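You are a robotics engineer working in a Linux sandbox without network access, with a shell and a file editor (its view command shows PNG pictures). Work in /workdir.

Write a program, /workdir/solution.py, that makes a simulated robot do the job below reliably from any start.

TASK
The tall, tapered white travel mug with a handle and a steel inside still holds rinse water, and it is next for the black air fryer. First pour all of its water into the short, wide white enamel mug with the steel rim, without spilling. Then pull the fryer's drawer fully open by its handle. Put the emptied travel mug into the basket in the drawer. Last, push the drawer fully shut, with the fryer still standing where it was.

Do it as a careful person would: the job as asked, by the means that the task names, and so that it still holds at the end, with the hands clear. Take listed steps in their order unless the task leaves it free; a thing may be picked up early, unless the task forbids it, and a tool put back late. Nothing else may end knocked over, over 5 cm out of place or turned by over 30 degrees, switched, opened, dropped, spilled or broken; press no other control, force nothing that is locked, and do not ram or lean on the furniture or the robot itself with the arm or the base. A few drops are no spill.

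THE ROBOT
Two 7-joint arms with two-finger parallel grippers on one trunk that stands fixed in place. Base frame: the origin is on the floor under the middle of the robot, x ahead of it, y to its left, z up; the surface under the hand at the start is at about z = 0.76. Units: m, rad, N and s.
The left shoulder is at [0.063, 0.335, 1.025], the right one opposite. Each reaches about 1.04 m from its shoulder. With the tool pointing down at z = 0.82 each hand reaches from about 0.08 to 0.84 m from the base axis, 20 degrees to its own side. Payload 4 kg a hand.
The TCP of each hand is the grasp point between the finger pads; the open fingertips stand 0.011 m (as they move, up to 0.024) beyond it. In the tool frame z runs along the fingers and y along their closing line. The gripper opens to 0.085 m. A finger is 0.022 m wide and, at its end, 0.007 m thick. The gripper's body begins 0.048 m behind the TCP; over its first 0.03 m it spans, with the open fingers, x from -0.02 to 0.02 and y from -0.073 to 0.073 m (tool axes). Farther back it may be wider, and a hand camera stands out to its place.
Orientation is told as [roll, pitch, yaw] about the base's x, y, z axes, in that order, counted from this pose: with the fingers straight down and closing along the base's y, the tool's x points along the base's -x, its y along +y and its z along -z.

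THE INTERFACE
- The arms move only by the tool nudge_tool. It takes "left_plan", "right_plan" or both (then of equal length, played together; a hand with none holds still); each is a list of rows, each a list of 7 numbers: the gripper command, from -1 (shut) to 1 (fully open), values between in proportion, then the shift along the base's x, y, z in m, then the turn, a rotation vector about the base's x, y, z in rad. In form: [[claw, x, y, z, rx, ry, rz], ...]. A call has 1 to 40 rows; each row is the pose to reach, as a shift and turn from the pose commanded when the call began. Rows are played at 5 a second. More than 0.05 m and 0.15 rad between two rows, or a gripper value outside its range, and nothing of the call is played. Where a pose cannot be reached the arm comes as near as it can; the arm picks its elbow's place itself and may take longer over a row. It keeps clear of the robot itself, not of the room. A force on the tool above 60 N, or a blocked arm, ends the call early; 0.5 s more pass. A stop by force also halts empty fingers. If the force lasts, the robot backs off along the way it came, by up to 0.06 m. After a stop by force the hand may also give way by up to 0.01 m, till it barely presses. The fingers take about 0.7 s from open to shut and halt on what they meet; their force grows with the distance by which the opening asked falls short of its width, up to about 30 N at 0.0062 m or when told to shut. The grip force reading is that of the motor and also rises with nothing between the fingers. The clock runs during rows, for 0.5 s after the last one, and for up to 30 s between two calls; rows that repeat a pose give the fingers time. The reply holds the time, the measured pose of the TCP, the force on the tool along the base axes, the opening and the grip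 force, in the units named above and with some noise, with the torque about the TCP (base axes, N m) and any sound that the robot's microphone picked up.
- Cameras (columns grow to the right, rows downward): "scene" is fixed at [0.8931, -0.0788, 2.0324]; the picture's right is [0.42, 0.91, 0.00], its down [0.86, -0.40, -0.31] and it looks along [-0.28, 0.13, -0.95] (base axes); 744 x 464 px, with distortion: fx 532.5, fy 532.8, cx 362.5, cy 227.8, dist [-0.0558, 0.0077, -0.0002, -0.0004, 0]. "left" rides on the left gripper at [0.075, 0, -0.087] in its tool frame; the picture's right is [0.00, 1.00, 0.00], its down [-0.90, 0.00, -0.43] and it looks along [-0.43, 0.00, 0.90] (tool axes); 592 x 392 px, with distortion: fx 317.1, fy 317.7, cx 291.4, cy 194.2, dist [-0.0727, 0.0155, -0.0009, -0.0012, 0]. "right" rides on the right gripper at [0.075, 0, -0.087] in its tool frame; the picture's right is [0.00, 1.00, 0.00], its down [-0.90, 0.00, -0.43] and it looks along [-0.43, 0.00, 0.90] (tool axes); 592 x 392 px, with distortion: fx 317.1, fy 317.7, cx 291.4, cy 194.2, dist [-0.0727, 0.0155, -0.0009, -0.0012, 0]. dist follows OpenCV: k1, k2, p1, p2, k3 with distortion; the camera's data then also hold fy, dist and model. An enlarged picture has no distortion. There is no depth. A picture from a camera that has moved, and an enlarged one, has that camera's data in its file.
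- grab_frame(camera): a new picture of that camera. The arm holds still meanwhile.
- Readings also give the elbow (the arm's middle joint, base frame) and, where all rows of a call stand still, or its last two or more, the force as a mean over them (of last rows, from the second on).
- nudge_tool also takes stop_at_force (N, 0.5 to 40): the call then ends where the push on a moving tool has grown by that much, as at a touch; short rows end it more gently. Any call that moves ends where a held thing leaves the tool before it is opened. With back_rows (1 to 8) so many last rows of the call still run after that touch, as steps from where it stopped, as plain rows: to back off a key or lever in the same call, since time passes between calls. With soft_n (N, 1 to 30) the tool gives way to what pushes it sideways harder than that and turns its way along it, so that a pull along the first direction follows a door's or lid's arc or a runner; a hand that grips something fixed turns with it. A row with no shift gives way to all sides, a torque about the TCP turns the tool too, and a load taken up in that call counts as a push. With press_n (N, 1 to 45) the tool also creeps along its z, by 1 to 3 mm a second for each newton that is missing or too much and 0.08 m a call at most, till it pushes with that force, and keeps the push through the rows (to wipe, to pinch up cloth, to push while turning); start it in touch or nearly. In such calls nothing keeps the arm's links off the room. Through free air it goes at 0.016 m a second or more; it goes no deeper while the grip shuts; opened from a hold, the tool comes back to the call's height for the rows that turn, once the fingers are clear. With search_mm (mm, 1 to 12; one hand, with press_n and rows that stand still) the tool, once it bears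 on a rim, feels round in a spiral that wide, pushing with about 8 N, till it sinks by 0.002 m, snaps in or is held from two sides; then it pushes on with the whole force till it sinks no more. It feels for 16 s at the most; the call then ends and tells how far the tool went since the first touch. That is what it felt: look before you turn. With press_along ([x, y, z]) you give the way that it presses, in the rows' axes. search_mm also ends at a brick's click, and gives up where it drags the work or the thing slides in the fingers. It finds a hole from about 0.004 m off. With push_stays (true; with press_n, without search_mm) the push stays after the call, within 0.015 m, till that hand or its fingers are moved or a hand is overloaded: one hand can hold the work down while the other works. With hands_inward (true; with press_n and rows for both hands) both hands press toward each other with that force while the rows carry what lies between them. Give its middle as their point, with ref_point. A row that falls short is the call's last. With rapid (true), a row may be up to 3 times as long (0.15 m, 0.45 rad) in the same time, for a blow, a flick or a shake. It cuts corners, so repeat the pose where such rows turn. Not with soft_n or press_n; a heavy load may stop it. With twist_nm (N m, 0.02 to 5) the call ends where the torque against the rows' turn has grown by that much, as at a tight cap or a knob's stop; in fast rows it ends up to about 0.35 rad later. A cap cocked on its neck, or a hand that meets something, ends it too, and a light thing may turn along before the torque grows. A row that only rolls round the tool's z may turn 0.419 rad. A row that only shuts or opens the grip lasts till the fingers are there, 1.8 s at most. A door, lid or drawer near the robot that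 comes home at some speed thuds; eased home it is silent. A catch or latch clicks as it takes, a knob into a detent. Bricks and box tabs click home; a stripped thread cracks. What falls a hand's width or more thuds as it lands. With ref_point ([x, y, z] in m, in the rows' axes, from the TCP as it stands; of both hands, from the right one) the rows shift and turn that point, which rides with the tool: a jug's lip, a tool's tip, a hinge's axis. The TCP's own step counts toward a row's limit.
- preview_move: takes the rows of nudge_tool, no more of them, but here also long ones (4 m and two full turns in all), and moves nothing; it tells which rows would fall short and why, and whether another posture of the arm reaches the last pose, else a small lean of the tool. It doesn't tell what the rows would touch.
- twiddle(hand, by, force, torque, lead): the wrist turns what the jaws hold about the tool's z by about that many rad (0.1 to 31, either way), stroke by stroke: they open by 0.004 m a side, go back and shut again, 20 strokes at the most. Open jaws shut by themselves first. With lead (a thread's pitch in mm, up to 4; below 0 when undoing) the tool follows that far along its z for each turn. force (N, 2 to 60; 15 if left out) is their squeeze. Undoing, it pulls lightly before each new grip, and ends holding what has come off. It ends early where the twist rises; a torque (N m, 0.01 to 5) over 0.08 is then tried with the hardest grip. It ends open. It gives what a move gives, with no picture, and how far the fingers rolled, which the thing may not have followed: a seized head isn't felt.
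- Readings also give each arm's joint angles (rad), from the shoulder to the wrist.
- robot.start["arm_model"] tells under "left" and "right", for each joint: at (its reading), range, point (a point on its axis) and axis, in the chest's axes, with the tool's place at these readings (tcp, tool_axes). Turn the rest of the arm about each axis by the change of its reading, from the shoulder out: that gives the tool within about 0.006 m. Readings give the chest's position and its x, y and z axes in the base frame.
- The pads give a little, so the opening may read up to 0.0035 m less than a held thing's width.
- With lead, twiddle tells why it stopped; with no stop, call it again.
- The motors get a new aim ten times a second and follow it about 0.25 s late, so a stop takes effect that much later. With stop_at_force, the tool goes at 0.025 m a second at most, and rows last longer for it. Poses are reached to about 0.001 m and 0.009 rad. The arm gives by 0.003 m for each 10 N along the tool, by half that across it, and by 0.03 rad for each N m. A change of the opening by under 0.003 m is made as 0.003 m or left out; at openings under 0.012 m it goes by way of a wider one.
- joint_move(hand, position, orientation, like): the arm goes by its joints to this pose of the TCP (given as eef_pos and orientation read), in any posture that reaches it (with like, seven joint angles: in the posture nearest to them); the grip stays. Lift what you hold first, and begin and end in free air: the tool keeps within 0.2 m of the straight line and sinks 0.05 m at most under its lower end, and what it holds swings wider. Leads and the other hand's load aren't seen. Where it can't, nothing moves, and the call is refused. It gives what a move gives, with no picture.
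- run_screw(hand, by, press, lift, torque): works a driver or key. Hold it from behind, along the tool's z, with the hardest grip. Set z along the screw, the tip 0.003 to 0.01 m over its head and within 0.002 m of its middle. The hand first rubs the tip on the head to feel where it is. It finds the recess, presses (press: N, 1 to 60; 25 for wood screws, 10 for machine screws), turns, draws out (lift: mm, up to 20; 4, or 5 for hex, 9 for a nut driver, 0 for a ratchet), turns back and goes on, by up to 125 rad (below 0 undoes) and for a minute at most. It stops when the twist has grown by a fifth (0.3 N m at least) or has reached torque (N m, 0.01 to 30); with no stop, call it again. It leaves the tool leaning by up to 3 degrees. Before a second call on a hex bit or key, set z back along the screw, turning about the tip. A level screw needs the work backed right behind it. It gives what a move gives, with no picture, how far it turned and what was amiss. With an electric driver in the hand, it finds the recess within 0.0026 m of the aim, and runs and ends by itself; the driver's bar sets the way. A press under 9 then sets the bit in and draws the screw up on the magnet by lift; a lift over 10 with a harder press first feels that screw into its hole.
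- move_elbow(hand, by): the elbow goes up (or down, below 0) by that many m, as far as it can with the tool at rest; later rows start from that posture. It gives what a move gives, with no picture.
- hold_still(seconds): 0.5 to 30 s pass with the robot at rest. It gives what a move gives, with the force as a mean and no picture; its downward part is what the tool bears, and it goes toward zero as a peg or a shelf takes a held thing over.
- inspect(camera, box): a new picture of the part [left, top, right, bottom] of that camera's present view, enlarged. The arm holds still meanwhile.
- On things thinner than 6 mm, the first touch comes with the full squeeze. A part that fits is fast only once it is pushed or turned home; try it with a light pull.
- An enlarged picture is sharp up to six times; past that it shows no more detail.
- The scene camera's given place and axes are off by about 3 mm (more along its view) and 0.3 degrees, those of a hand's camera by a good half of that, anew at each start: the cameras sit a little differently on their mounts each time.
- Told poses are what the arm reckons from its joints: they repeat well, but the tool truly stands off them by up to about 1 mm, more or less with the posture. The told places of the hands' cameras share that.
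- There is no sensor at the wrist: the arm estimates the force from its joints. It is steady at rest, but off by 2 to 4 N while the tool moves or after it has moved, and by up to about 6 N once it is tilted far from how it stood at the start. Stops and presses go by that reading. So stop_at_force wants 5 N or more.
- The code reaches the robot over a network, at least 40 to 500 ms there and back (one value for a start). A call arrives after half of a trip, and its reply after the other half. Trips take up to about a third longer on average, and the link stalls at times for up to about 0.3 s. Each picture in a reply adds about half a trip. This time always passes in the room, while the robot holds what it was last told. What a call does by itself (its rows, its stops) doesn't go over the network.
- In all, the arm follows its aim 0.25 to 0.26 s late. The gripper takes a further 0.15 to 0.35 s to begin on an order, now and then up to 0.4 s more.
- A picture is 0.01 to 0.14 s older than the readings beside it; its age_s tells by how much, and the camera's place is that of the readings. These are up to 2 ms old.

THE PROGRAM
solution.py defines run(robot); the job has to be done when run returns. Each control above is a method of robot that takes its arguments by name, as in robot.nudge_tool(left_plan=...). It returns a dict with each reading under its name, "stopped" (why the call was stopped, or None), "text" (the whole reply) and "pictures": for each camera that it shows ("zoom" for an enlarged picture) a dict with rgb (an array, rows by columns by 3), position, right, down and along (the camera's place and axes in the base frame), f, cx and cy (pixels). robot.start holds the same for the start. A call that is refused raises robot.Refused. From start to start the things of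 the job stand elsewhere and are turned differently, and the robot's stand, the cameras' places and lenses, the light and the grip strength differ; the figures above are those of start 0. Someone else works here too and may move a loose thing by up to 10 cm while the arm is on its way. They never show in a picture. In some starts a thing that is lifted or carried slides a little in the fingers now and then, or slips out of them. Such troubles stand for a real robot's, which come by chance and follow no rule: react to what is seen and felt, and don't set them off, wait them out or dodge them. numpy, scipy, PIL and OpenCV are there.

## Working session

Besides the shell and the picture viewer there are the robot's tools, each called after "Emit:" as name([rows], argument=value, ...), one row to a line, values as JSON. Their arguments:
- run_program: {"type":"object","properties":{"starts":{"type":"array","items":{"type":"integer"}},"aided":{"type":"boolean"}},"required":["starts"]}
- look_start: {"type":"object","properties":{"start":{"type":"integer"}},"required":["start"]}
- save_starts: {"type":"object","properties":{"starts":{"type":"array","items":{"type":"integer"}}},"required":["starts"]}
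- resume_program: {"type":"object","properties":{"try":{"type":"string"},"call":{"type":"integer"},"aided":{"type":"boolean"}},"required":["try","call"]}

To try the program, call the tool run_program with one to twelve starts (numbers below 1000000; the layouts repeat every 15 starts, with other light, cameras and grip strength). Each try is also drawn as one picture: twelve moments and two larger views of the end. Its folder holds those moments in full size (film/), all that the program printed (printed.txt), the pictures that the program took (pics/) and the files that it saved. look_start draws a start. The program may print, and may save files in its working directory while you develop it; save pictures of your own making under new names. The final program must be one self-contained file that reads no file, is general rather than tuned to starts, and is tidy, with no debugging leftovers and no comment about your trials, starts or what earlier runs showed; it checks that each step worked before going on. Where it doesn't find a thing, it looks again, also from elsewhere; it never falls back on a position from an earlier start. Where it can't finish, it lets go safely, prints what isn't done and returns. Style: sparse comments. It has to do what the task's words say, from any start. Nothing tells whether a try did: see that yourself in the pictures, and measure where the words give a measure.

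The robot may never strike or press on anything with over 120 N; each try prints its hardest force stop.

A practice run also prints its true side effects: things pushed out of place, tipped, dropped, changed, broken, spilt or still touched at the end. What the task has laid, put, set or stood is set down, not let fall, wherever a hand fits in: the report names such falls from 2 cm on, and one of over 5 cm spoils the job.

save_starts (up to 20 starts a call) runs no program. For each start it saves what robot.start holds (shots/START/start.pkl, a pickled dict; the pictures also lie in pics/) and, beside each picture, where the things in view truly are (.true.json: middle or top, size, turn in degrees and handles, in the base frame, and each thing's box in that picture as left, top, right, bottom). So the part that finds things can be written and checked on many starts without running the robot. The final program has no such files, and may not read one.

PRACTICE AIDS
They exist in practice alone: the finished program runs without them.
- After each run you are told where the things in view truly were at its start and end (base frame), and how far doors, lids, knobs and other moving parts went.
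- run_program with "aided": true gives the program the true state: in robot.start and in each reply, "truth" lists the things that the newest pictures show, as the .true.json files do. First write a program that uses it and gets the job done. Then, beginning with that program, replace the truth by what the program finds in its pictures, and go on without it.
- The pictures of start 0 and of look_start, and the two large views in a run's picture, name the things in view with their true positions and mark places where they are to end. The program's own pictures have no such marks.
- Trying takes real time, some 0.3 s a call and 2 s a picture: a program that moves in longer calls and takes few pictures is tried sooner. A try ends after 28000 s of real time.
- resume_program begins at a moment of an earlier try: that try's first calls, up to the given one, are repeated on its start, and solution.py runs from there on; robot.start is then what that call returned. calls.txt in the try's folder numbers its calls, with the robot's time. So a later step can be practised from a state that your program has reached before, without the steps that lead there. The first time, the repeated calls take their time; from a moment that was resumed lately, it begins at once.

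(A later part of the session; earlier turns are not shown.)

Emit:
run_program(starts=[3000,3001,3002,3003,3004,3005,3006,3007])

```text
start 3000: the program ran to its end; ended at 216 s after 103 calls; force stops 0; side effects: none; picture: runs/036_start3000/film.png
truly, at the start (base frame, m): travel mug middle [0.369, 0.175, 0.822], turned 158.0 degrees; enamel mug middle [0.341, -0.292, 0.799], turned -171.0 degrees; air fryer drawer middle [0.853, 0.206, 0.864], slid to 0.0 (shut 0.0, open 0.235)
truly, at the end (base frame, m): travel mug middle [0.883, 0.279, 0.87], turned 140.0 degrees; enamel mug middle [0.341, -0.292, 0.799], turned -171.0 degrees; air fryer drawer middle [0.853, 0.206, 0.864], slid to 0.0001 (shut 0.0, open 0.235); button guard middle [0.82, 0.13, 0.956], slid to 0.0 (shut 0.0, open 0.022); basket release button middle [0.821, 0.131, 0.95], slid to -0.0 (shut 0.0, open 0.005); green silicone wrap middle [0.816, -0.051, 0.762], its own corners [[0.88, -0.151, 0.766], [0.864, 0.058, 0.766], [0.752, 0.049, 0.766], [0.769, -0.16, 0.766]], 100% lying open; basket catch middle [0.84, 0.176, 0.941], slid to -0.0 (shut 0.0, open 0.012); air fryer timer dial middle [0.847, 0.192, 1.045], turned to 0.0 degrees (shut 0.0, open 300.0); green silicone wrap hasp middle [0.807, 0.059, 0.774], turned to 128.0 degrees (shut 0.0, open -80.0); tumbler lid middle [0.642, 0.038, 0.768], turned -70.0 degrees; green silicone wrap hook bar middle [0.825, -0.166, 0.764], turned 95.0 degrees; green silicone wrap latch bar middle [0.807, 0.061, 0.764], turned 95.0 degrees; teal silicone wrap hasp middle [0.923, -0.087, 0.775], turned to 124.0 degrees (shut 0.0, open -80.0); teal silicone wrap latch bar middle [0.923, -0.088, 0.765], turned -89.0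 degrees; air fryer temperature dial middle [0.869, 0.239, 1.066], turned to 0.0 degrees (shut 0.0, open 240.0); teal silicone wrap middle [0.921, 0.023, 0.763], its own corners [[0.859, 0.126, 0.766], [0.863, -0.082, 0.768], [0.982, -0.079, 0.766], [0.978, 0.128, 0.766]], 100% lying open
truly, parts that move: air fryer drawer slides from 0 (shut) to 235 (open) mm: 0 at the start, 0 to 235 on the way, 0.1 at the end; air fryer timer dial turns from 0 (shut) to 300 (open) degrees: 0 at the start, 0 to 0 on the way, 0 at the end; air fryer temperature dial turns from 0 (shut) to 240 (open) degrees: 0 at the start, 0 to 0 on the way, 0 at the end; button guard slides from 0 (shut) to 22 (open) mm: 0 at the start, 0 to 0 on the way, 0 at the end; basket release button slides from 0 (shut) to 5 (open) mm: -0 at the start, -0 to -0 on the way, -0 at the end; green silicone wrap hasp turns from 0 (shut) to -80 (open) degrees: 128 at the start, 128 to 128 on the way, 128 at the end; teal silicone wrap hasp turns from 0 (shut) to -80 (open) degrees: 124 at the start, 124 to 124 on the way, 124 at the end; basket catch slides from 0 (shut) to 12 (open) mm: -0 at the start, -0 to -0 on the way, -0 at the end
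Done.

start 3001: the program ran to its end; ended at 192 s after 107 calls; force stops 0; side effects: none; picture: runs/036_start3001/film.png
truly, at the start (base frame, m): travel mug middle [0.319, 0.067, 0.822], turned -139.0 degrees; enamel mug middle [0.411, -0.096, 0.799], turned -7.0 degrees; air fryer drawer middle [0.803, 0.156, 0.864], slid to 0.0 (shut 0.0, open 0.235)
truly, at the end (base frame, m): travel mug middle [0.836, 0.229, 0.87], turned 135.0 degrees; enamel mug middle [0.411, -0.096, 0.799], turned -7.0 degrees; air fryer drawer middle [0.803, 0.156, 0.864], slid to 0.0002 (shut 0.0, open 0.235); button guard middle [0.769, 0.079, 0.956], slid to 0.0 (shut 0.0, open 0.022); basket release button middle [0.77, 0.081, 0.95], slid to -0.0 (shut 0.0, open 0.005); green silicone wrap middle [0.766, -0.101, 0.762], its own corners [[0.83, -0.201, 0.766], [0.814, 0.008, 0.766], [0.702, -0.001, 0.766], [0.719, -0.21, 0.766]], 100% lying open; basket catch middle [0.79, 0.126, 0.941], slid to -0.0 (shut 0.0, open 0.012); air fryer timer dial middle [0.797, 0.141, 1.045], turned to 0.0 degrees (shut 0.0, open 300.0); tumbler lid middle [0.592, -0.012, 0.768], turned -70.0 degrees; green silicone wrap hasp middle [0.757, 0.009, 0.774], turned to 128.0 degrees (shut 0.0, open -80.0); green silicone wrap hook bar middle [0.775, -0.216, 0.764], turned 95.0 degrees; green silicone wrap latch bar middle [0.757, 0.011, 0.764], turned 95.0 degrees; heat tape piece middle [0.839, -0.18, 0.76], turned -42.0 degrees; teal silicone wrap hasp middle [0.873, -0.137, 0.775], turned to 124.0 degrees (shut 0.0, open -80.0); teal silicone wrap latch bar middle [0.873, -0.138, 0.765], turned -89.0 degrees; air fryer temperature dial middle [0.819, 0.189, 1.066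], turned to 0.0 degrees (shut 0.0, open 240.0)
truly, parts that move: air fryer drawer slides from 0 (shut) to 235 (open) mm: 0 at the start, 0 to 235 on the way, 0.2 at the end; air fryer timer dial turns from 0 (shut) to 300 (open) degrees: 0 at the start, 0 to 0 on the way, 0 at the end; button guard slides from 0 (shut) to 22 (open) mm: 0 at the start, 0 to 0 on the way, 0 at the end; basket release button slides from 0 (shut) to 5 (open) mm: -0 at the start, -0 to -0 on the way, -0 at the end; air fryer temperature dial turns from 0 (shut) to 240 (open) degrees: 0 at the start, 0 to 0 on the way, 0 at the end; tape drum turns from 0 (shut) to 360 (open) degrees: -0 at the start, -0 to -0 on the way, -0 at the end; green silicone wrap hasp turns from 0 (shut) to -80 (open) degrees: 128 at the start, 128 to 128 on the way, 128 at the end; teal silicone wrap hasp turns from 0 (shut) to -80 (open) degrees: 124 at the start, 124 to 124 on the way, 124 at the end
Done.

start 3002: the program ran to its end; ended at 200 s after 99 calls; force stops 0; side effects: none; picture: runs/036_start3002/film.png
truly, at the start (base frame, m): travel mug middle [0.292, 0.152, 0.822], turned 53.0 degrees; enamel mug middle [0.315, -0.137, 0.799], turned 66.0 degrees; air fryer drawer middle [0.803, 0.106, 0.864], slid to 0.0 (shut 0.0, open 0.235)
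truly, at the end (base frame, m): travel mug middle [0.83, 0.18, 0.87], turned 132.0 degrees; enamel mug middle [0.315, -0.137, 0.799], turned 66.0 degrees; air fryer drawer middle [0.803, 0.106, 0.864], slid to 0.0 (shut 0.0, open 0.235); button guard middle [0.771, 0.029, 0.956], slid to 0.0 (shut 0.0, open 0.022); basket release button middle [0.771, 0.031, 0.95], slid to -0.0 (shut 0.0, open 0.005); basket catch middle [0.791, 0.076, 0.941], slid to -0.0 (shut 0.0, open 0.012); air fryer timer dial middle [0.797, 0.091, 1.045], turned to 0.0 degrees (shut 0.0, open 300.0); green silicone wrap middle [0.766, -0.151, 0.762], its own corners [[0.83, -0.251, 0.766], [0.814, -0.042, 0.766], [0.702, -0.051, 0.766], [0.718, -0.26, 0.766]], 100% lying open; green silicone wrap hasp middle [0.757, -0.041, 0.774], turned to 128.0 degrees (shut 0.0, open -80.0); green silicone wrap hook bar middle [0.775, -0.266, 0.764], turned 95.0 degrees; green silicone wrap latch bar middle [0.757, -0.039, 0.764], turned 95.0 degrees; tumbler lid middle [0.592, -0.062, 0.768], turned -70.0 degrees; teal silicone wrap hasp middle [0.873, -0.187, 0.775], turned to 124.0 degrees (shut 0.0, open -80.0); heat tape piece middle [0.839, -0.23, 0.76], turned -42.0 degrees; teal silicone wrap latch bar middle [0.873, -0.188, 0.765], turned -89.0 degrees; air fryer temperature dial middle [0.819, 0.139, 1.066], turned to 0.0 degrees (shut 0.0, open 240.0)
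truly, parts that move: air fryer drawer slides from 0 (shut) to 235 (open) mm: 0 at the start, 0 to 235 on the way, 0 at the end; tape drum turns from 0 (shut) to 360 (open) degrees: -0 at the start, -0 to -0 on the way, -0 at the end; button guard slides from 0 (shut) to 22 (open) mm: 0 at the start, 0 to 0 on the way, 0 at the end; basket release button slides from 0 (shut) to 5 (open) mm: -0 at the start, -0 to -0 on the way, -0 at the end; air fryer timer dial turns from 0 (shut) to 300 (open) degrees: 0 at the start, 0 to 0 on the way, 0 at the end; green silicone wrap hasp turns from 0 (shut) to -80 (open) degrees: 128 at the start, 128 to 128 on the way, 128 at the end; air fryer temperature dial turns from 0 (shut) to 240 (open) degrees: 0 at the start, 0 to 0 on the way, 0 at the end; teal silicone wrap hasp turns from 0 (shut) to -80 (open) degrees: 124 at the start, 124 to 124 on the way, 124 at the end
Done.

start 3003: the program ran to its end; ended at 249 s after 134 calls; force stops 0; side effects: none; picture: runs/036_start3003/film.png
truly, at the start (base frame, m): travel mug middle [0.469, 0.184, 0.822], turned -92.0 degrees; enamel mug middle [0.243, -0.128, 0.799], turned 101.0 degrees; air fryer drawer middle [0.803, 0.156, 0.864], slid to 0.0 (shut 0.0, open 0.235)
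truly, at the end (base frame, m): travel mug middle [0.835, 0.226, 0.87], turned 135.0 degrees; enamel mug middle [0.243, -0.128, 0.799], turned 101.0 degrees; air fryer drawer middle [0.803, 0.156, 0.864], slid to 0.0 (shut 0.0, open 0.235); button guard middle [0.769, 0.08, 0.956], slid to 0.0 (shut 0.0, open 0.022); basket release button middle [0.769, 0.081, 0.95], slid to -0.0 (shut 0.0, open 0.005); green silicone wrap middle [0.766, -0.101, 0.762], its own corners [[0.83, -0.201, 0.766], [0.814, 0.008, 0.766], [0.702, -0.001, 0.766], [0.719, -0.21, 0.766]], 100% lying open; basket catch middle [0.79, 0.126, 0.941], slid to -0.0 (shut 0.0, open 0.012); air fryer timer dial middle [0.796, 0.141, 1.045], turned to 0.0 degrees (shut 0.0, open 300.0); green silicone wrap hook bar middle [0.775, -0.216, 0.764], turned 95.0 degrees; green silicone wrap hasp middle [0.757, 0.009, 0.774], turned to 128.0 degrees (shut 0.0, open -80.0); tumbler lid middle [0.592, -0.012, 0.768], turned -70.0 degrees; green silicone wrap latch bar middle [0.757, 0.011, 0.764], turned 95.0 degrees; teal silicone wrap hasp middle [0.873, -0.137, 0.775], turned to 124.0 degrees (shut 0.0, open -80.0); heat tape piece middle [0.839, -0.18, 0.76], turned -42.0 degrees; teal silicone wrap latch bar middle [0.873, -0.138, 0.765], turned -89.0 degrees; teal silicone wrap middle [0.871, -0.027, 0.763], its own corners [[0.809, 0.076, 0.766], [0.813, -0.132, 0.768], [0.932, -0.129, 0.766], [0.928, 0.078, 0.766]], 100% lying open
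truly, parts that move: air fryer drawer slides from 0 (shut) to 235 (open) mm: 0 at the start, 0 to 235 on the way, 0 at the end; air fryer timer dial turns from 0 (shut) to 300 (open) degrees: 0 at the start, 0 to 0 on the way, 0 at the end; air fryer temperature dial turns from 0 (shut) to 240 (open) degrees: 0 at the start, 0 to 0 on the way, 0 at the end; button guard slides from 0 (shut) to 22 (open) mm: 0 at the start, 0 to 0 on the way, 0 at the end; basket release button slides from 0 (shut) to 5 (open) mm: -0 at the start, -0 to -0 on the way, -0 at the end; green silicone wrap hasp turns from 0 (shut) to -80 (open) degrees: 128 at the start, 128 to 128 on the way, 128 at the end; tape drum turns from 0 (shut) to 360 (open) degrees: -0 at the start, -0 to -0 on the way, -0 at the end; teal silicone wrap hasp turns from 0 (shut) to -80 (open) degrees: 124 at the start, 124 to 124 on the way, 124 at the end
Done.

start 3004: the program ran to its end; ended at 206 s after 114 calls; force stops 0; side effects: none; picture: runs/036_start3004/film.png
truly, at the start (base frame, m): travel mug middle [0.344, 0.013, 0.822], turned 84.0 degrees; enamel mug middle [0.367, -0.15, 0.799], turned -167.0 degrees; air fryer drawer middle [0.853, 0.156, 0.864], slid to 0.0 (shut 0.0, open 0.235)
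truly, at the end (base frame, m): travel mug middle [0.881, 0.227, 0.87], turned 156.0 degrees; enamel mug middle [0.367, -0.15, 0.799], turned -167.0 degrees; air fryer drawer middle [0.853, 0.156, 0.864], slid to 0.0 (shut 0.0, open 0.235); button guard middle [0.82, 0.08, 0.956], slid to 0.0 (shut 0.0, open 0.022); basket release button middle [0.82, 0.081, 0.95], slid to -0.0 (shut 0.0, open 0.005); green silicone wrap middle [0.816, -0.101, 0.762], its own corners [[0.88, -0.201, 0.766], [0.864, 0.008, 0.766], [0.752, -0.001, 0.766], [0.769, -0.21, 0.766]], 100% lying open; basket catch middle [0.84, 0.126, 0.941], slid to -0.0 (shut 0.0, open 0.012); air fryer timer dial middle [0.847, 0.141, 1.045], turned to 0.0 degrees (shut 0.0, open 300.0); green silicone wrap hook bar middle [0.825, -0.216, 0.764], turned 95.0 degrees; green silicone wrap hasp middle [0.807, 0.009, 0.774], turned to 128.0 degrees (shut 0.0, open -80.0); green silicone wrap latch bar middle [0.807, 0.011, 0.764], turned 95.0 degrees; tumbler lid middle [0.642, -0.012, 0.768], turned -70.0 degrees; teal silicone wrap hasp middle [0.923, -0.137, 0.775], turned to 124.0 degrees (shut 0.0, open -80.0); heat tape piece middle [0.889, -0.18, 0.76], turned -42.0 degrees; teal silicone wrap latch bar middle [0.923, -0.138, 0.765], turned -89.0 degrees; teal silicone wrap middle [0.921, -0.027, 0.763], its own corners [[0.859, 0.076, 0.766], [0.863, -0.132, 0.768], [0.982, -0.129, 0.766], [0.978, 0.078, 0.766]], 100% lying open
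truly, parts that move: air fryer drawer slides from 0 (shut) to 235 (open) mm: 0 at the start, 0 to 235 on the way, 0 at the end; button guard slides from 0 (shut) to 22 (open) mm: 0 at the start, 0 to 0 on the way, 0 at the end; basket release button slides from 0 (shut) to 5 (open) mm: -0 at the start, -0 to -0 on the way, -0 at the end; green silicone wrap hasp turns from 0 (shut) to -80 (open) degrees: 128 at the start, 128 to 128 on the way, 128 at the end; air fryer timer dial turns from 0 (shut) to 300 (open) degrees: 0 at the start, 0 to 0 on the way, 0 at the end; air fryer temperature dial turns from 0 (shut) to 240 (open) degrees: 0 at the start, 0 to 0 on the way, 0 at the end; teal silicone wrap hasp turns from 0 (shut) to -80 (open) degrees: 124 at the start, 124 to 124 on the way, 124 at the end; plotter hood turns from 0 (shut) to 105 (open) degrees: -0 at the start, -0 to -0 on the way, -0 at the end
Done.

start 3005: the program ran to its end; ended at 196 s after 101 calls; force stops 0; side effects: none; picture: runs/036_start3005/film.png
truly, at the start (base frame, m): travel mug middle [0.321, 0.002, 0.822], turned -85.0 degrees; enamel mug middle [0.415, -0.366, 0.799], turned -95.0 degrees; air fryer drawer middle [0.803, 0.156, 0.864], slid to 0.0 (shut 0.0, open 0.235)
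truly, at the end (base frame, m): travel mug middle [0.833, 0.23, 0.87], turned 135.0 degrees; enamel mug middle [0.415, -0.366, 0.799], turned -95.0 degrees; air fryer drawer middle [0.803, 0.156, 0.864], slid to 0.0 (shut 0.0, open 0.235); button guard middle [0.769, 0.08, 0.956], slid to 0.0 (shut 0.0, open 0.022); basket release button middle [0.77, 0.081, 0.95], slid to -0.0 (shut 0.0, open 0.005); air fryer timer dial middle [0.797, 0.142, 1.045], turned to 0.0 degrees (shut 0.0, open 300.0); basket catch middle [0.79, 0.126, 0.941], slid to -0.0 (shut 0.0, open 0.012); green silicone wrap middle [0.766, -0.101, 0.762], its own corners [[0.83, -0.201, 0.766], [0.814, 0.008, 0.766], [0.702, 0.0, 0.766], [0.719, -0.21, 0.766]], 100% lying open; green silicone wrap hasp middle [0.757, 0.009, 0.774], turned to 128.0 degrees (shut 0.0, open -80.0); tumbler lid middle [0.592, -0.012, 0.768], turned -70.0 degrees; green silicone wrap latch bar middle [0.757, 0.011, 0.764], turned 95.0 degrees; green silicone wrap hook bar middle [0.775, -0.216, 0.764], turned 95.0 degrees; teal silicone wrap hasp middle [0.873, -0.136, 0.775], turned to 124.0 degrees (shut 0.0, open -80.0); heat tape piece middle [0.839, -0.18, 0.76], turned -42.0 degrees; air fryer temperature dial middle [0.819, 0.189, 1.066], turned to 0.0 degrees (shut 0.0, open 240.0); teal silicone wrap latch bar middle [0.873, -0.137, 0.765], turned -89.0 degrees
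truly, parts that move: air fryer drawer slides from 0 (shut) to 235 (open) mm: 0 at the start, 0 to 235 on the way, 0 at the end; button guard slides from 0 (shut) to 22 (open) mm: 0 at the start, 0 to 0 on the way, 0 at the end; basket release button slides from 0 (shut) to 5 (open) mm: -0 at the start, -0 to -0 on the way, -0 at the end; air fryer timer dial turns from 0 (shut) to 300 (open) degrees: 0 at the start, 0 to 0 on the way, 0 at the end; air fryer temperature dial turns from 0 (shut) to 240 (open) degrees: 0 at the start, 0 to 0 on the way, 0 at the end; green silicone wrap hasp turns from 0 (shut) to -80 (open) degrees: 128 at the start, 128 to 128 on the way, 128 at the end; tape drum turns from 0 (shut) to 360 (open) degrees: -0 at the start, -0 to -0 on the way, -0 at the end; teal silicone wrap hasp turns from 0 (shut) to -80 (open) degrees: 124 at the start, 124 to 124 on the way, 124 at the end
Done.

start 3006: the program ran to its end; ended at 221 s after 116 calls; force stops 0; side effects: none; picture: runs/036_start3006/film.png
truly, at the start (base frame, m): travel mug middle [0.472, 0.116, 0.822], turned 129.0 degrees; enamel mug middle [0.294, -0.285, 0.799], turned 9.0 degrees; air fryer drawer middle [0.853, 0.206, 0.864], slid to 0.0 (shut 0.0, open 0.235)
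truly, at the end (base frame, m): travel mug middle [0.883, 0.28, 0.87], turned 139.0 degrees; enamel mug middle [0.294, -0.285, 0.799], turned 9.0 degrees; air fryer drawer middle [0.853, 0.206, 0.864], slid to 0.0002 (shut 0.0, open 0.235); button guard middle [0.82, 0.13, 0.956], slid to 0.0 (shut 0.0, open 0.022); basket release button middle [0.821, 0.131, 0.95], slid to -0.0 (shut 0.0, open 0.005); green silicone wrap middle [0.816, -0.051, 0.762], its own corners [[0.88, -0.151, 0.766], [0.864, 0.058, 0.766], [0.752, 0.049, 0.766], [0.769, -0.16, 0.766]], 100% lying open; green silicone wrap hook bar middle [0.825, -0.166, 0.764], turned 95.0 degrees; basket catch middle [0.84, 0.176, 0.941], slid to -0.0 (shut 0.0, open 0.012); green silicone wrap hasp middle [0.807, 0.059, 0.774], turned to 128.0 degrees (shut 0.0, open -80.0); air fryer timer dial middle [0.847, 0.192, 1.045], turned to 0.0 degrees (shut 0.0, open 300.0); tumbler lid middle [0.642, 0.038, 0.768], turned -70.0 degrees; green silicone wrap latch bar middle [0.807, 0.061, 0.764], turned 95.0 degrees; teal silicone wrap hasp middle [0.923, -0.087, 0.775], turned to 124.0 degrees (shut 0.0, open -80.0); teal silicone wrap latch bar middle [0.923, -0.088, 0.765], turned -89.0 degrees; teal silicone wrap middle [0.921, 0.023, 0.763], its own corners [[0.859, 0.126, 0.766], [0.863, -0.082, 0.768], [0.982, -0.079, 0.766], [0.978, 0.128, 0.766]], 100% lying open; butcher paper sheet middle [0.64, -0.266, 0.76], its own corners [[0.622, -0.117, 0.76], [0.52, -0.357, 0.761], [0.658, -0.415, 0.761], [0.76, -0.176, 0.76]], 100% lying open
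truly, parts that move: air fryer drawer slides from 0 (shut) to 235 (open) mm: 0 at the start, 0 to 235 on the way, 0.2 at the end; button guard slides from 0 (shut) to 22 (open) mm: 0 at the start, 0 to 0 on the way, 0 at the end; basket release button slides from 0 (shut) to 5 (open) mm: -0 at the start, -0 to -0 on the way, -0 at the end; air fryer timer dial turns from 0 (shut) to 300 (open) degrees: 0 at the start, 0 to 0 on the way, 0 at the end; air fryer temperature dial turns from 0 (shut) to 240 (open) degrees: 0 at the start, 0 to 0 on the way, 0 at the end; green silicone wrap hasp turns from 0 (shut) to -80 (open) degrees: 128 at the start, 128 to 128 on the way, 128 at the end; teal silicone wrap hasp turns from 0 (shut) to -80 (open) degrees: 124 at the start, 124 to 124 on the way, 124 at the end; plotter hood turns from 0 (shut) to 105 (open) degrees: -0 at the start, -0 to -0 on the way, -0 at the end
Done.

start 3007: the program ran to its end; ended at 190 s after 107 calls; force stops 0; side effects: none; picture: runs/036_start3007/film.png
truly, at the start (base frame, m): travel mug middle [0.349, -0.1, 0.822], turned -63.0 degrees; enamel mug middle [0.287, -0.355, 0.799], turned -162.0 degrees; air fryer drawer middle [0.803, 0.206, 0.864], slid to 0.0 (shut 0.0, open 0.235)
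truly, at the end (base frame, m): travel mug middle [0.834, 0.28, 0.87], turned 138.0 degrees; enamel mug middle [0.287, -0.355, 0.799], turned -162.0 degrees; air fryer drawer middle [0.803, 0.206, 0.864], slid to 0.0002 (shut 0.0, open 0.235); button guard middle [0.769, 0.129, 0.956], slid to 0.0 (shut 0.0, open 0.022); basket release button middle [0.77, 0.131, 0.95], slid to -0.0 (shut 0.0, open 0.005); green silicone wrap middle [0.766, -0.051, 0.762], its own corners [[0.83, -0.151, 0.766], [0.814, 0.058, 0.766], [0.702, 0.049, 0.766], [0.719, -0.16, 0.766]], 100% lying open; basket catch middle [0.79, 0.176, 0.941], slid to -0.0 (shut 0.0, open 0.012); air fryer timer dial middle [0.797, 0.191, 1.045], turned to 0.0 degrees (shut 0.0, open 300.0); green silicone wrap hasp middle [0.757, 0.059, 0.774], turned to 128.0 degrees (shut 0.0, open -80.0); green silicone wrap hook bar middle [0.775, -0.166, 0.764], turned 95.0 degrees; tumbler lid middle [0.592, 0.038, 0.768], turned -70.0 degrees; green silicone wrap latch bar middle [0.757, 0.061, 0.764], turned 95.0 degrees; teal silicone wrap hasp middle [0.873, -0.087, 0.775], turned to 124.0 degrees (shut 0.0, open -80.0); teal silicone wrap latch bar middle [0.873, -0.088, 0.765], turned -89.0 degrees; teal silicone wrap middle [0.871, 0.023, 0.763], its own corners [[0.809, 0.126, 0.766], [0.813, -0.082, 0.768], [0.932, -0.079, 0.766], [0.928, 0.128, 0.766]], 100% lying open; air fryer temperature dial middle [0.819, 0.239, 1.066], turned to 0.0 degrees (shut 0.0, open 240.0)
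truly, parts that move: air fryer drawer slides from 0 (shut) to 235 (open) mm: 0 at the start, 0 to 235 on the way, 0.2 at the end; air fryer timer dial turns from 0 (shut) to 300 (open) degrees: 0 at the start, 0 to 0 on the way, 0 at the end; air fryer temperature dial turns from 0 (shut) to 240 (open) degrees: 0 at the start, 0 to 0 on the way, 0 at the end; button guard slides from 0 (shut) to 22 (open) mm: 0 at the start, 0 to 0 on the way, 0 at the end; basket release button slides from 0 (shut) to 5 (open) mm: -0 at the start, -0 to -0 on the way, -0 at the end; green silicone wrap hasp turns from 0 (shut) to -80 (open) degrees: 128 at the start, 128 to 128 on the way, 128 at the end; tape drum turns from 0 (shut) to 360 (open) degrees: -0 at the start, -0 to -0 on the way, -0 at the end; teal silicone wrap hasp turns from 0 (shut) to -80 (open) degrees: 124 at the start, 124 to 124 on the way, 124 at the end
Done.
```

```bash
cd /workdir; wc -l solution.py; ls runs | tail -15; for d in runs/036_*; do echo $d; wc -l $d/calls.txt; grep -ciE "left the tool|thud" $d/calls.txt; cat $d/printed.txt; done
```

```text
1341 solution.py
033_start221
033_start222
033_start223
033_start224
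034_start12
034_start6
035_start14
036_start3000
036_start3001
036_start3002
036_start3003
036_start3004
036_start3005
036_start3006
036_start3007
runs/036_start3000
103 runs/036_start3000/calls.txt
0
Done.
runs/036_start3001
107 runs/036_start3001/calls.txt
0
Done.
runs/036_start3002
99 runs/036_start3002/calls.txt
0
Done.
runs/036_start3003
134 runs/036_start3003/calls.txt
0
Done.
runs/036_start3004
114 runs/036_start3004/calls.txt
0
Done.
runs/036_start3005
101 runs/036_start3005/calls.txt
0
Done.
runs/036_start3006
116 runs/036_start3006/calls.txt
0
Done.
runs/036_start3007
107 runs/036_start3007/calls.txt
0
Done.
```

Emit:
run_program(starts=[3008,3009,3010,3011,3012,3013,3014])

```text
start 3008: the program ran to its end; ended at 217 s after 108 calls; force stops 0; side effects: none; picture: runs/037_start3008/film.png
truly, at the start (base frame, m): travel mug middle [0.423, 0.128, 0.822], turned 28.0 degrees; enamel mug middle [0.269, -0.244, 0.799], turned 153.0 degrees; air fryer drawer middle [0.803, 0.156, 0.864], slid to 0.0 (shut 0.0, open 0.235)
truly, at the end (base frame, m): travel mug middle [0.833, 0.228, 0.87], turned 135.0 degrees; enamel mug middle [0.269, -0.244, 0.799], turned 153.0 degrees; air fryer drawer middle [0.803, 0.156, 0.864], slid to 0.0 (shut 0.0, open 0.235); button guard middle [0.77, 0.08, 0.956], slid to 0.0 (shut 0.0, open 0.022); basket release button middle [0.77, 0.081, 0.95], slid to -0.0 (shut 0.0, open 0.005); basket catch middle [0.79, 0.126, 0.941], slid to -0.0 (shut 0.0, open 0.012); green silicone wrap middle [0.766, -0.101, 0.762], its own corners [[0.83, -0.201, 0.766], [0.814, 0.008, 0.766], [0.702, -0.001, 0.766], [0.719, -0.21, 0.766]], 100% lying open; air fryer timer dial middle [0.797, 0.141,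 1.045], turned to 0.0 degrees (shut 0.0, open 300.0); green silicone wrap hasp middle [0.757, 0.009, 0.774], turned to 128.0 degrees (shut 0.0, open -80.0); tumbler lid middle [0.592, -0.012, 0.768], turned -70.0 degrees; green silicone wrap hook bar middle [0.775, -0.216, 0.764], turned 95.0 degrees; green silicone wrap latch bar middle [0.757, 0.011, 0.764], turned 95.0 degrees; heat tape piece middle [0.839, -0.18, 0.76], turned -42.0 degrees; teal silicone wrap hasp middle [0.873, -0.137, 0.775], turned to 124.0 degrees (shut 0.0, open -80.0); teal silicone wrap latch bar middle [0.873, -0.138, 0.765], turned -89.0 degrees; air fryer temperature dial middle [0.819, 0.189, 1.066], turned to 0.0 degrees (shut 0.0, open 240.0)
truly, parts that move: air fryer drawer slides from 0 (shut) to 235 (open) mm: 0 at the start, 0 to 235 on the way, 0 at the end; air fryer timer dial turns from 0 (shut) to 300 (open) degrees: 0 at the start, 0 to 0 on the way, 0 at the end; button guard slides from 0 (shut) to 22 (open) mm: 0 at the start, 0 to 0 on the way, 0 at the end; basket release button slides from 0 (shut) to 5 (open) mm: -0 at the start, -0 to -0 on the way, -0 at the end; air fryer temperature dial turns from 0 (shut) to 240 (open) degrees: 0 at the start, 0 to 0 on the way, 0 at the end; green silicone wrap hasp turns from 0 (shut) to -80 (open) degrees: 128 at the start, 128 to 128 on the way, 128 at the end; tape drum turns from 0 (shut) to 360 (open) degrees: -0 at the start, -0 to -0 on the way, -0 at the end; teal silicone wrap hasp turns from 0 (shut) to -80 (open) degrees: 124 at the start, 124 to 124 on the way, 124 at the end
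Done.

start 3009: the program ran to its end; ended at 202 s after 106 calls; force stops 0; side effects: none; picture: runs/037_start3009/film.png
truly, at the start (base frame, m): travel mug middle [0.566, 0.102, 0.822], turned 150.0 degrees; enamel mug middle [0.331, -0.185, 0.799], turned -133.0 degrees; air fryer drawer middle [0.803, 0.106, 0.864], slid to 0.0 (shut 0.0, open 0.235)
truly, at the end (base frame, m): travel mug middle [0.833, 0.181, 0.87], turned 131.0 degrees; enamel mug middle [0.331, -0.185, 0.799], turned -133.0 degrees; air fryer drawer middle [0.803, 0.106, 0.864], slid to 0.0 (shut 0.0, open 0.235); button guard middle [0.77, 0.03, 0.956], slid to 0.0 (shut 0.0, open 0.022); basket release button middle [0.77, 0.031, 0.95], slid to -0.0 (shut 0.0, open 0.005); basket catch middle [0.79, 0.076, 0.941], slid to -0.0 (shut 0.0, open 0.012); green silicone wrap middle [0.766, -0.151, 0.762], its own corners [[0.83, -0.251, 0.766], [0.814, -0.042, 0.766], [0.702, -0.051, 0.766], [0.718, -0.26, 0.766]], 100% lying open; air fryer timer dial middle [0.797, 0.091, 1.045], turned to 0.0 degrees (shut 0.0, open 300.0); green silicone wrap hasp middle [0.757, -0.041, 0.774], turned to 128.0 degrees (shut 0.0, open -80.0); tumbler lid middle [0.592, -0.062, 0.768], turned -70.0 degrees; green silicone wrap hook bar middle [0.775, -0.266, 0.764], turned 95.0 degrees; green silicone wrap latch bar middle [0.757, -0.039, 0.764], turned 95.0 degrees; heat tape piece middle [0.839, -0.23, 0.76], turned -42.0 degrees; teal silicone wrap hasp middle [0.873, -0.187, 0.775], turned to 124.0 degrees (shut 0.0, open -80.0); teal silicone wrap latch bar middle [0.873, -0.188, 0.765], turned -89.0 degrees; air fryer temperature dial middle [0.819, 0.139, 1.066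], turned to 0.0 degrees (shut 0.0, open 240.0)
truly, parts that move: air fryer drawer slides from 0 (shut) to 235 (open) mm: 0 at the start, 0 to 235 on the way, 0 at the end; button guard slides from 0 (shut) to 22 (open) mm: 0 at the start, 0 to 0 on the way, 0 at the end; air fryer timer dial turns from 0 (shut) to 300 (open) degrees: 0 at the start, 0 to 0 on the way, 0 at the end; basket release button slides from 0 (shut) to 5 (open) mm: -0 at the start, -0 to -0 on the way, -0 at the end; air fryer temperature dial turns from 0 (shut) to 240 (open) degrees: 0 at the start, 0 to 0 on the way, 0 at the end; green silicone wrap hasp turns from 0 (shut) to -80 (open) degrees: 128 at the start, 128 to 128 on the way, 128 at the end; tape drum turns from 0 (shut) to 360 (open) degrees: -0 at the start, -0 to -0 on the way, -0 at the end; plotter hood turns from 0 (shut) to 105 (open) degrees: -0 at the start, -0 to -0 on the way, -0 at the end
Done.

start 3010: the program ran to its end; ended at 229 s after 118 calls; force stops 0; side effects: none; picture: runs/037_start3010/film.png
truly, at the start (base frame, m): travel mug middle [0.519, 0.166, 0.822], turned -63.0 degrees; enamel mug middle [0.272, -0.133, 0.799], turned 170.0 degrees; air fryer drawer middle [0.803, 0.156, 0.864], slid to 0.0 (shut 0.0, open 0.235)
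truly, at the end (base frame, m): travel mug middle [0.834, 0.23, 0.87], turned 135.0 degrees; enamel mug middle [0.272, -0.133, 0.799], turned 170.0 degrees; air fryer drawer middle [0.803, 0.156, 0.864], slid to 0.0001 (shut 0.0, open 0.235); button guard middle [0.769, 0.08, 0.956], slid to 0.0 (shut 0.0, open 0.022); basket release button middle [0.77, 0.081, 0.95], slid to -0.0 (shut 0.0, open 0.005); basket catch middle [0.79, 0.126, 0.941], slid to -0.0 (shut 0.0, open 0.012); air fryer timer dial middle [0.797, 0.141, 1.045], turned to 0.0 degrees (shut 0.0, open 300.0); green silicone wrap middle [0.766, -0.101, 0.762], its own corners [[0.83, -0.201, 0.766], [0.814, 0.008, 0.766], [0.702, -0.001, 0.766], [0.719, -0.21, 0.766]], 100% lying open; tumbler lid middle [0.592, -0.012, 0.768], turned -70.0 degrees; green silicone wrap hasp middle [0.757, 0.009, 0.774], turned to 128.0 degrees (shut 0.0, open -80.0); green silicone wrap hook bar middle [0.775, -0.216, 0.764], turned 95.0 degrees; green silicone wrap latch bar middle [0.757, 0.011, 0.764], turned 95.0 degrees; heat tape piece middle [0.839, -0.18, 0.76], turned -42.0 degrees; teal silicone wrap hasp middle [0.873, -0.137, 0.775], turned to 124.0 degrees (shut 0.0, open -80.0); teal silicone wrap latch bar middle [0.873, -0.138, 0.765], turned -89.0 degrees; air fryer temperature dial middle [0.819, 0.189, 1.066], turned to 0.0 degrees (shut 0.0, open 240.0)
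truly, parts that move: air fryer drawer slides from 0 (shut) to 235 (open) mm: 0 at the start, 0 to 235 on the way, 0.1 at the end; air fryer timer dial turns from 0 (shut) to 300 (open) degrees: 0 at the start, 0 to 0 on the way, 0 at the end; air fryer temperature dial turns from 0 (shut) to 240 (open) degrees: 0 at the start, 0 to 0 on the way, 0 at the end; button guard slides from 0 (shut) to 22 (open) mm: 0 at the start, 0 to 0 on the way, 0 at the end; basket release button slides from 0 (shut) to 5 (open) mm: -0 at the start, -0 to -0 on the way, -0 at the end; green silicone wrap hasp turns from 0 (shut) to -80 (open) degrees: 128 at the start, 128 to 128 on the way, 128 at the end; teal silicone wrap hasp turns from 0 (shut) to -80 (open) degrees: 124 at the start, 124 to 124 on the way, 124 at the end; tape drum turns from 0 (shut) to 360 (open) degrees: -0 at the start, -0 to -0 on the way, -0 at the end
Done.

start 3011: the program ran to its end; ended at 217 s after 99 calls; force stops 0; side effects: none; picture: runs/037_start3011/film.png
truly, at the start (base frame, m): travel mug middle [0.305, 0.22, 0.822], turned 53.0 degrees; enamel mug middle [0.316, -0.043, 0.799], turned 69.0 degrees; air fryer drawer middle [0.853, 0.156, 0.864], slid to 0.0 (shut 0.0, open 0.235)
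truly, at the end (base frame, m): travel mug middle [0.884, 0.231, 0.87], turned 159.0 degrees; enamel mug middle [0.316, -0.043, 0.799], turned 69.0 degrees; air fryer drawer middle [0.853, 0.156, 0.864], slid to 0.0 (shut 0.0, open 0.235); button guard middle [0.82, 0.08, 0.956], slid to 0.0 (shut 0.0, open 0.022); basket release button middle [0.821, 0.081, 0.95], slid to -0.0 (shut 0.0, open 0.005); green silicone wrap middle [0.816, -0.101, 0.762], its own corners [[0.88, -0.201, 0.766], [0.864, 0.008, 0.766], [0.752, -0.001, 0.766], [0.769, -0.21, 0.766]], 100% lying open; basket catch middle [0.84, 0.126, 0.941], slid to -0.0 (shut 0.0, open 0.012); air fryer timer dial middle [0.847, 0.142, 1.045], turned to 0.0 degrees (shut 0.0, open 300.0); tumbler lid middle [0.642, -0.012, 0.768], turned -70.0 degrees; green silicone wrap hasp middle [0.807, 0.009, 0.774], turned to 128.0 degrees (shut 0.0, open -80.0); green silicone wrap hook bar middle [0.825, -0.216, 0.764], turned 95.0 degrees; green silicone wrap latch bar middle [0.807, 0.011, 0.764], turned 95.0 degrees; heat tape piece middle [0.889, -0.18, 0.76], turned -42.0 degrees; teal silicone wrap hasp middle [0.923, -0.137, 0.775], turned to 124.0 degrees (shut 0.0, open -80.0); teal silicone wrap latch bar middle [0.923, -0.138, 0.765], turned -89.0 degrees; teal silicone wrap middle [0.921, -0.027, 0.763], its own corners [[0.859, 0.076, 0.766], [0.863, -0.132, 0.768], [0.982, -0.129, 0.766], [0.978, 0.078, 0.766]], 100% lying open
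truly, parts that move: air fryer drawer slides from 0 (shut) to 235 (open) mm: 0 at the start, 0 to 235 on the way, 0 at the end; tape drum turns from 0 (shut) to 360 (open) degrees: -0 at the start, -0 to -0 on the way, -0 at the end; button guard slides from 0 (shut) to 22 (open) mm: 0 at the start, 0 to 0 on the way, 0 at the end; basket release button slides from 0 (shut) to 5 (open) mm: -0 at the start, -0 to -0 on the way, -0 at the end; air fryer timer dial turns from 0 (shut) to 300 (open) degrees: 0 at the start, 0 to 0 on the way, 0 at the end; green silicone wrap hasp turns from 0 (shut) to -80 (open) degrees: 128 at the start, 128 to 128 on the way, 128 at the end; air fryer temperature dial turns from 0 (shut) to 240 (open) degrees: 0 at the start, 0 to 0 on the way, 0 at the end; teal silicone wrap hasp turns from 0 (shut) to -80 (open) degrees: 124 at the start, 124 to 124 on the way, 124 at the end
Done.

start 3012: the program ran to its end; ended at 259 s after 108 calls; force stops 0; side effects: none; picture: runs/037_start3012/film.png
truly, at the start (base frame, m): travel mug middle [0.404, -0.025, 0.822], turned 110.0 degrees; enamel mug middle [0.403, -0.224, 0.799], turned 160.0 degrees; air fryer drawer middle [0.803, 0.206, 0.864], slid to 0.0 (shut 0.0, open 0.235)
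truly, at the end (base frame, m): travel mug middle [0.832, 0.281, 0.87], turned 138.0 degrees; enamel mug middle [0.403, -0.224, 0.799], turned 160.0 degrees; air fryer drawer middle [0.803, 0.206, 0.864], slid to 0.0 (shut 0.0, open 0.235); button guard middle [0.77, 0.13, 0.956], slid to 0.0 (shut 0.0, open 0.022); basket release button middle [0.771, 0.131, 0.95], slid to -0.0 (shut 0.0, open 0.005); basket catch middle [0.79, 0.176, 0.941], slid to -0.0 (shut 0.0, open 0.012); air fryer timer dial middle [0.797, 0.192, 1.045], turned to 0.0 degrees (shut 0.0, open 300.0); green silicone wrap middle [0.766, -0.051, 0.762], its own corners [[0.83, -0.151, 0.766], [0.814, 0.058, 0.766], [0.702, 0.049, 0.766], [0.719, -0.16, 0.766]], 100% lying open; green silicone wrap hasp middle [0.757, 0.059, 0.774], turned to 128.0 degrees (shut 0.0, open -80.0); green silicone wrap hook bar middle [0.775, -0.166, 0.764], turned 95.0 degrees; green silicone wrap latch bar middle [0.757, 0.061, 0.764], turned 95.0 degrees; tumbler lid middle [0.592, 0.038, 0.768], turned -70.0 degrees; teal silicone wrap hasp middle [0.873, -0.087, 0.775], turned to 124.0 degrees (shut 0.0, open -80.0); teal silicone wrap latch bar middle [0.873, -0.088, 0.765], turned -89.0 degrees; air fryer temperature dial middle [0.819, 0.239, 1.066], turned to 0.0 degrees (shut 0.0, open 240.0); teal silicone wrap middle [0.871, 0.023, 0.763], its own corners [[0.809, 0.126, 0.766], [0.813, -0.082, 0.768], [0.932, -0.079, 0.766], [0.928, 0.128, 0.766]], 100% lying open
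truly, parts that move: air fryer drawer slides from 0 (shut) to 235 (open) mm: 0 at the start, 0 to 235 on the way, 0 at the end; air fryer timer dial turns from 0 (shut) to 300 (open) degrees: 0 at the start, 0 to 0 on the way, 0 at the end; button guard slides from 0 (shut) to 22 (open) mm: 0 at the start, 0 to 0 on the way, 0 at the end; basket release button slides from 0 (shut) to 5 (open) mm: -0 at the start, -0 to -0 on the way, -0 at the end; air fryer temperature dial turns from 0 (shut) to 240 (open) degrees: 0 at the start, 0 to 0 on the way, 0 at the end; green silicone wrap hasp turns from 0 (shut) to -80 (open) degrees: 128 at the start, 128 to 128 on the way, 128 at the end; plotter hood turns from 0 (shut) to 105 (open) degrees: -0 at the start, -0 to -0 on the way, -0 at the end; teal silicone wrap hasp turns from 0 (shut) to -80 (open) degrees: 124 at the start, 124 to 124 on the way, 124 at the end
Done.

start 3013: the program ran to its end; ended at 236 s after 134 calls; force stops 0; side effects: none; picture: runs/037_start3013/film.png
truly, at the start (base frame, m): travel mug middle [0.421, -0.064, 0.822], turned 126.0 degrees; enamel mug middle [0.273, -0.386, 0.799], turned -64.0 degrees; air fryer drawer middle [0.803, 0.156, 0.864], slid to 0.0 (shut 0.0, open 0.235)
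truly, at the end (base frame, m): travel mug middle [0.831, 0.228, 0.87], turned 135.0 degrees; enamel mug middle [0.273, -0.386, 0.799], turned -64.0 degrees; air fryer drawer middle [0.803, 0.156, 0.864], slid to 0.0 (shut 0.0, open 0.235); button guard middle [0.77, 0.08, 0.956], slid to 0.0 (shut 0.0, open 0.022); basket release button middle [0.77, 0.081, 0.95], slid to -0.0 (shut 0.0, open 0.005); green silicone wrap middle [0.766, -0.101, 0.762], its own corners [[0.83, -0.201, 0.766], [0.814, 0.008, 0.766], [0.702, -0.001, 0.766], [0.719, -0.21, 0.766]], 100% lying open; basket catch middle [0.79, 0.126, 0.941], slid to -0.0 (shut 0.0, open 0.012); air fryer timer dial middle [0.797, 0.141, 1.045], turned to 0.0 degrees (shut 0.0, open 300.0); green silicone wrap hook bar middle [0.775, -0.216, 0.764], turned 95.0 degrees; green silicone wrap hasp middle [0.757, 0.009, 0.774], turned to 128.0 degrees (shut 0.0, open -80.0); tumbler lid middle [0.592, -0.012, 0.768], turned -70.0 degrees; green silicone wrap latch bar middle [0.757, 0.011, 0.764], turned 95.0 degrees; heat tape piece middle [0.839, -0.18, 0.76], turned -42.0 degrees; teal silicone wrap hasp middle [0.873, -0.137, 0.775], turned to 124.0 degrees (shut 0.0, open -80.0); teal silicone wrap latch bar middle [0.873, -0.138, 0.765], turned -89.0 degrees; teal silicone wrap middle [0.871, -0.027, 0.763], its own corners [[0.809, 0.076, 0.766], [0.813, -0.132, 0.768], [0.932, -0.129, 0.766], [0.928, 0.078, 0.766]], 100% lying open
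truly, parts that move: air fryer drawer slides from 0 (shut) to 235 (open) mm: 0 at the start, 0 to 235 on the way, 0 at the end; air fryer timer dial turns from 0 (shut) to 300 (open) degrees: 0 at the start, 0 to 0 on the way, 0 at the end; air fryer temperature dial turns from 0 (shut) to 240 (open) degrees: 0 at the start, 0 to 0 on the way, 0 at the end; button guard slides from 0 (shut) to 22 (open) mm: 0 at the start, 0 to 0 on the way, 0 at the end; tape drum turns from 0 (shut) to 360 (open) degrees: -0 at the start, -0 to -0 on the way, -0 at the end; basket release button slides from 0 (shut) to 5 (open) mm: -0 at the start, -0 to -0 on the way, -0 at the end; green silicone wrap hasp turns from 0 (shut) to -80 (open) degrees: 128 at the start, 128 to 128 on the way, 128 at the end; teal silicone wrap hasp turns from 0 (shut) to -80 (open) degrees: 124 at the start, 124 to 124 on the way, 124 at the end
Done.

start 3014: the program ran to its end; ended at 210 s after 121 calls; force stops 0; side effects: none; picture: runs/037_start3014/film.png
truly, at the start (base frame, m): travel mug middle [0.318, -0.111, 0.822], turned -176.0 degrees; enamel mug middle [0.449, -0.267, 0.799], turned -112.0 degrees; air fryer drawer middle [0.853, 0.206, 0.864], slid to 0.0 (shut 0.0, open 0.235)
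truly, at the end (base frame, m): travel mug middle [0.883, 0.279, 0.87], turned 141.0 degrees; enamel mug middle [0.449, -0.267, 0.799], turned -112.0 degrees; air fryer drawer middle [0.853, 0.206, 0.864], slid to 0.0002 (shut 0.0, open 0.235); button guard middle [0.82, 0.13, 0.956], slid to 0.0 (shut 0.0, open 0.022); basket release button middle [0.82, 0.131, 0.95], slid to -0.0 (shut 0.0, open 0.005); basket catch middle [0.84, 0.176, 0.941], slid to -0.0 (shut 0.0, open 0.012); green silicone wrap middle [0.816, -0.051, 0.762], its own corners [[0.88, -0.151, 0.766], [0.864, 0.058, 0.766], [0.752, 0.049, 0.766], [0.769, -0.16, 0.766]], 100% lying open; air fryer timer dial middle [0.847, 0.191, 1.045], turned to 0.0 degrees (shut 0.0, open 300.0); tumbler lid middle [0.642, 0.038, 0.768], turned -70.0 degrees; green silicone wrap hasp middle [0.807, 0.059, 0.774], turned to 128.0 degrees (shut 0.0, open -80.0); green silicone wrap hook bar middle [0.825, -0.166, 0.764], turned 95.0 degrees; green silicone wrap latch bar middle [0.807, 0.061, 0.764], turned 95.0 degrees; teal silicone wrap hasp middle [0.923, -0.087, 0.775], turned to 124.0 degrees (shut 0.0, open -80.0); teal silicone wrap latch bar middle [0.923, -0.088, 0.765], turned -89.0 degrees; air fryer temperature dial middle [0.869, 0.239, 1.066], turned to 0.0 degrees (shut 0.0, open 240.0); teal silicone wrap middle [0.921, 0.023, 0.763], its own corners [[0.859, 0.126, 0.766], [0.863, -0.082, 0.768], [0.982, -0.079, 0.766], [0.978, 0.128, 0.766]], 100% lying open
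truly, parts that move: air fryer drawer slides from 0 (shut) to 235 (open) mm: 0 at the start, 0 to 235 on the way, 0.2 at the end; green silicone wrap hasp turns from 0 (shut) to -80 (open) degrees: 128 at the start, 128 to 128 on the way, 128 at the end; button guard slides from 0 (shut) to 22 (open) mm: 0 at the start, 0 to 0 on the way, 0 at the end; basket release button slides from 0 (shut) to 5 (open) mm: -0 at the start, -0 to -0 on the way, -0 at the end; air fryer timer dial turns from 0 (shut) to 300 (open) degrees: 0 at the start, 0 to 0 on the way, 0 at the end; air fryer temperature dial turns from 0 (shut) to 240 (open) degrees: 0 at the start, 0 to 0 on the way, 0 at the end; teal silicone wrap hasp turns from 0 (shut) to -80 (open) degrees: 124 at the start, 124 to 124 on the way, 124 at the end; plotter hood turns from 0 (shut) to 105 (open) degrees: -0 at the start, -0 to -0 on the way, -0 at the end
Done.
```

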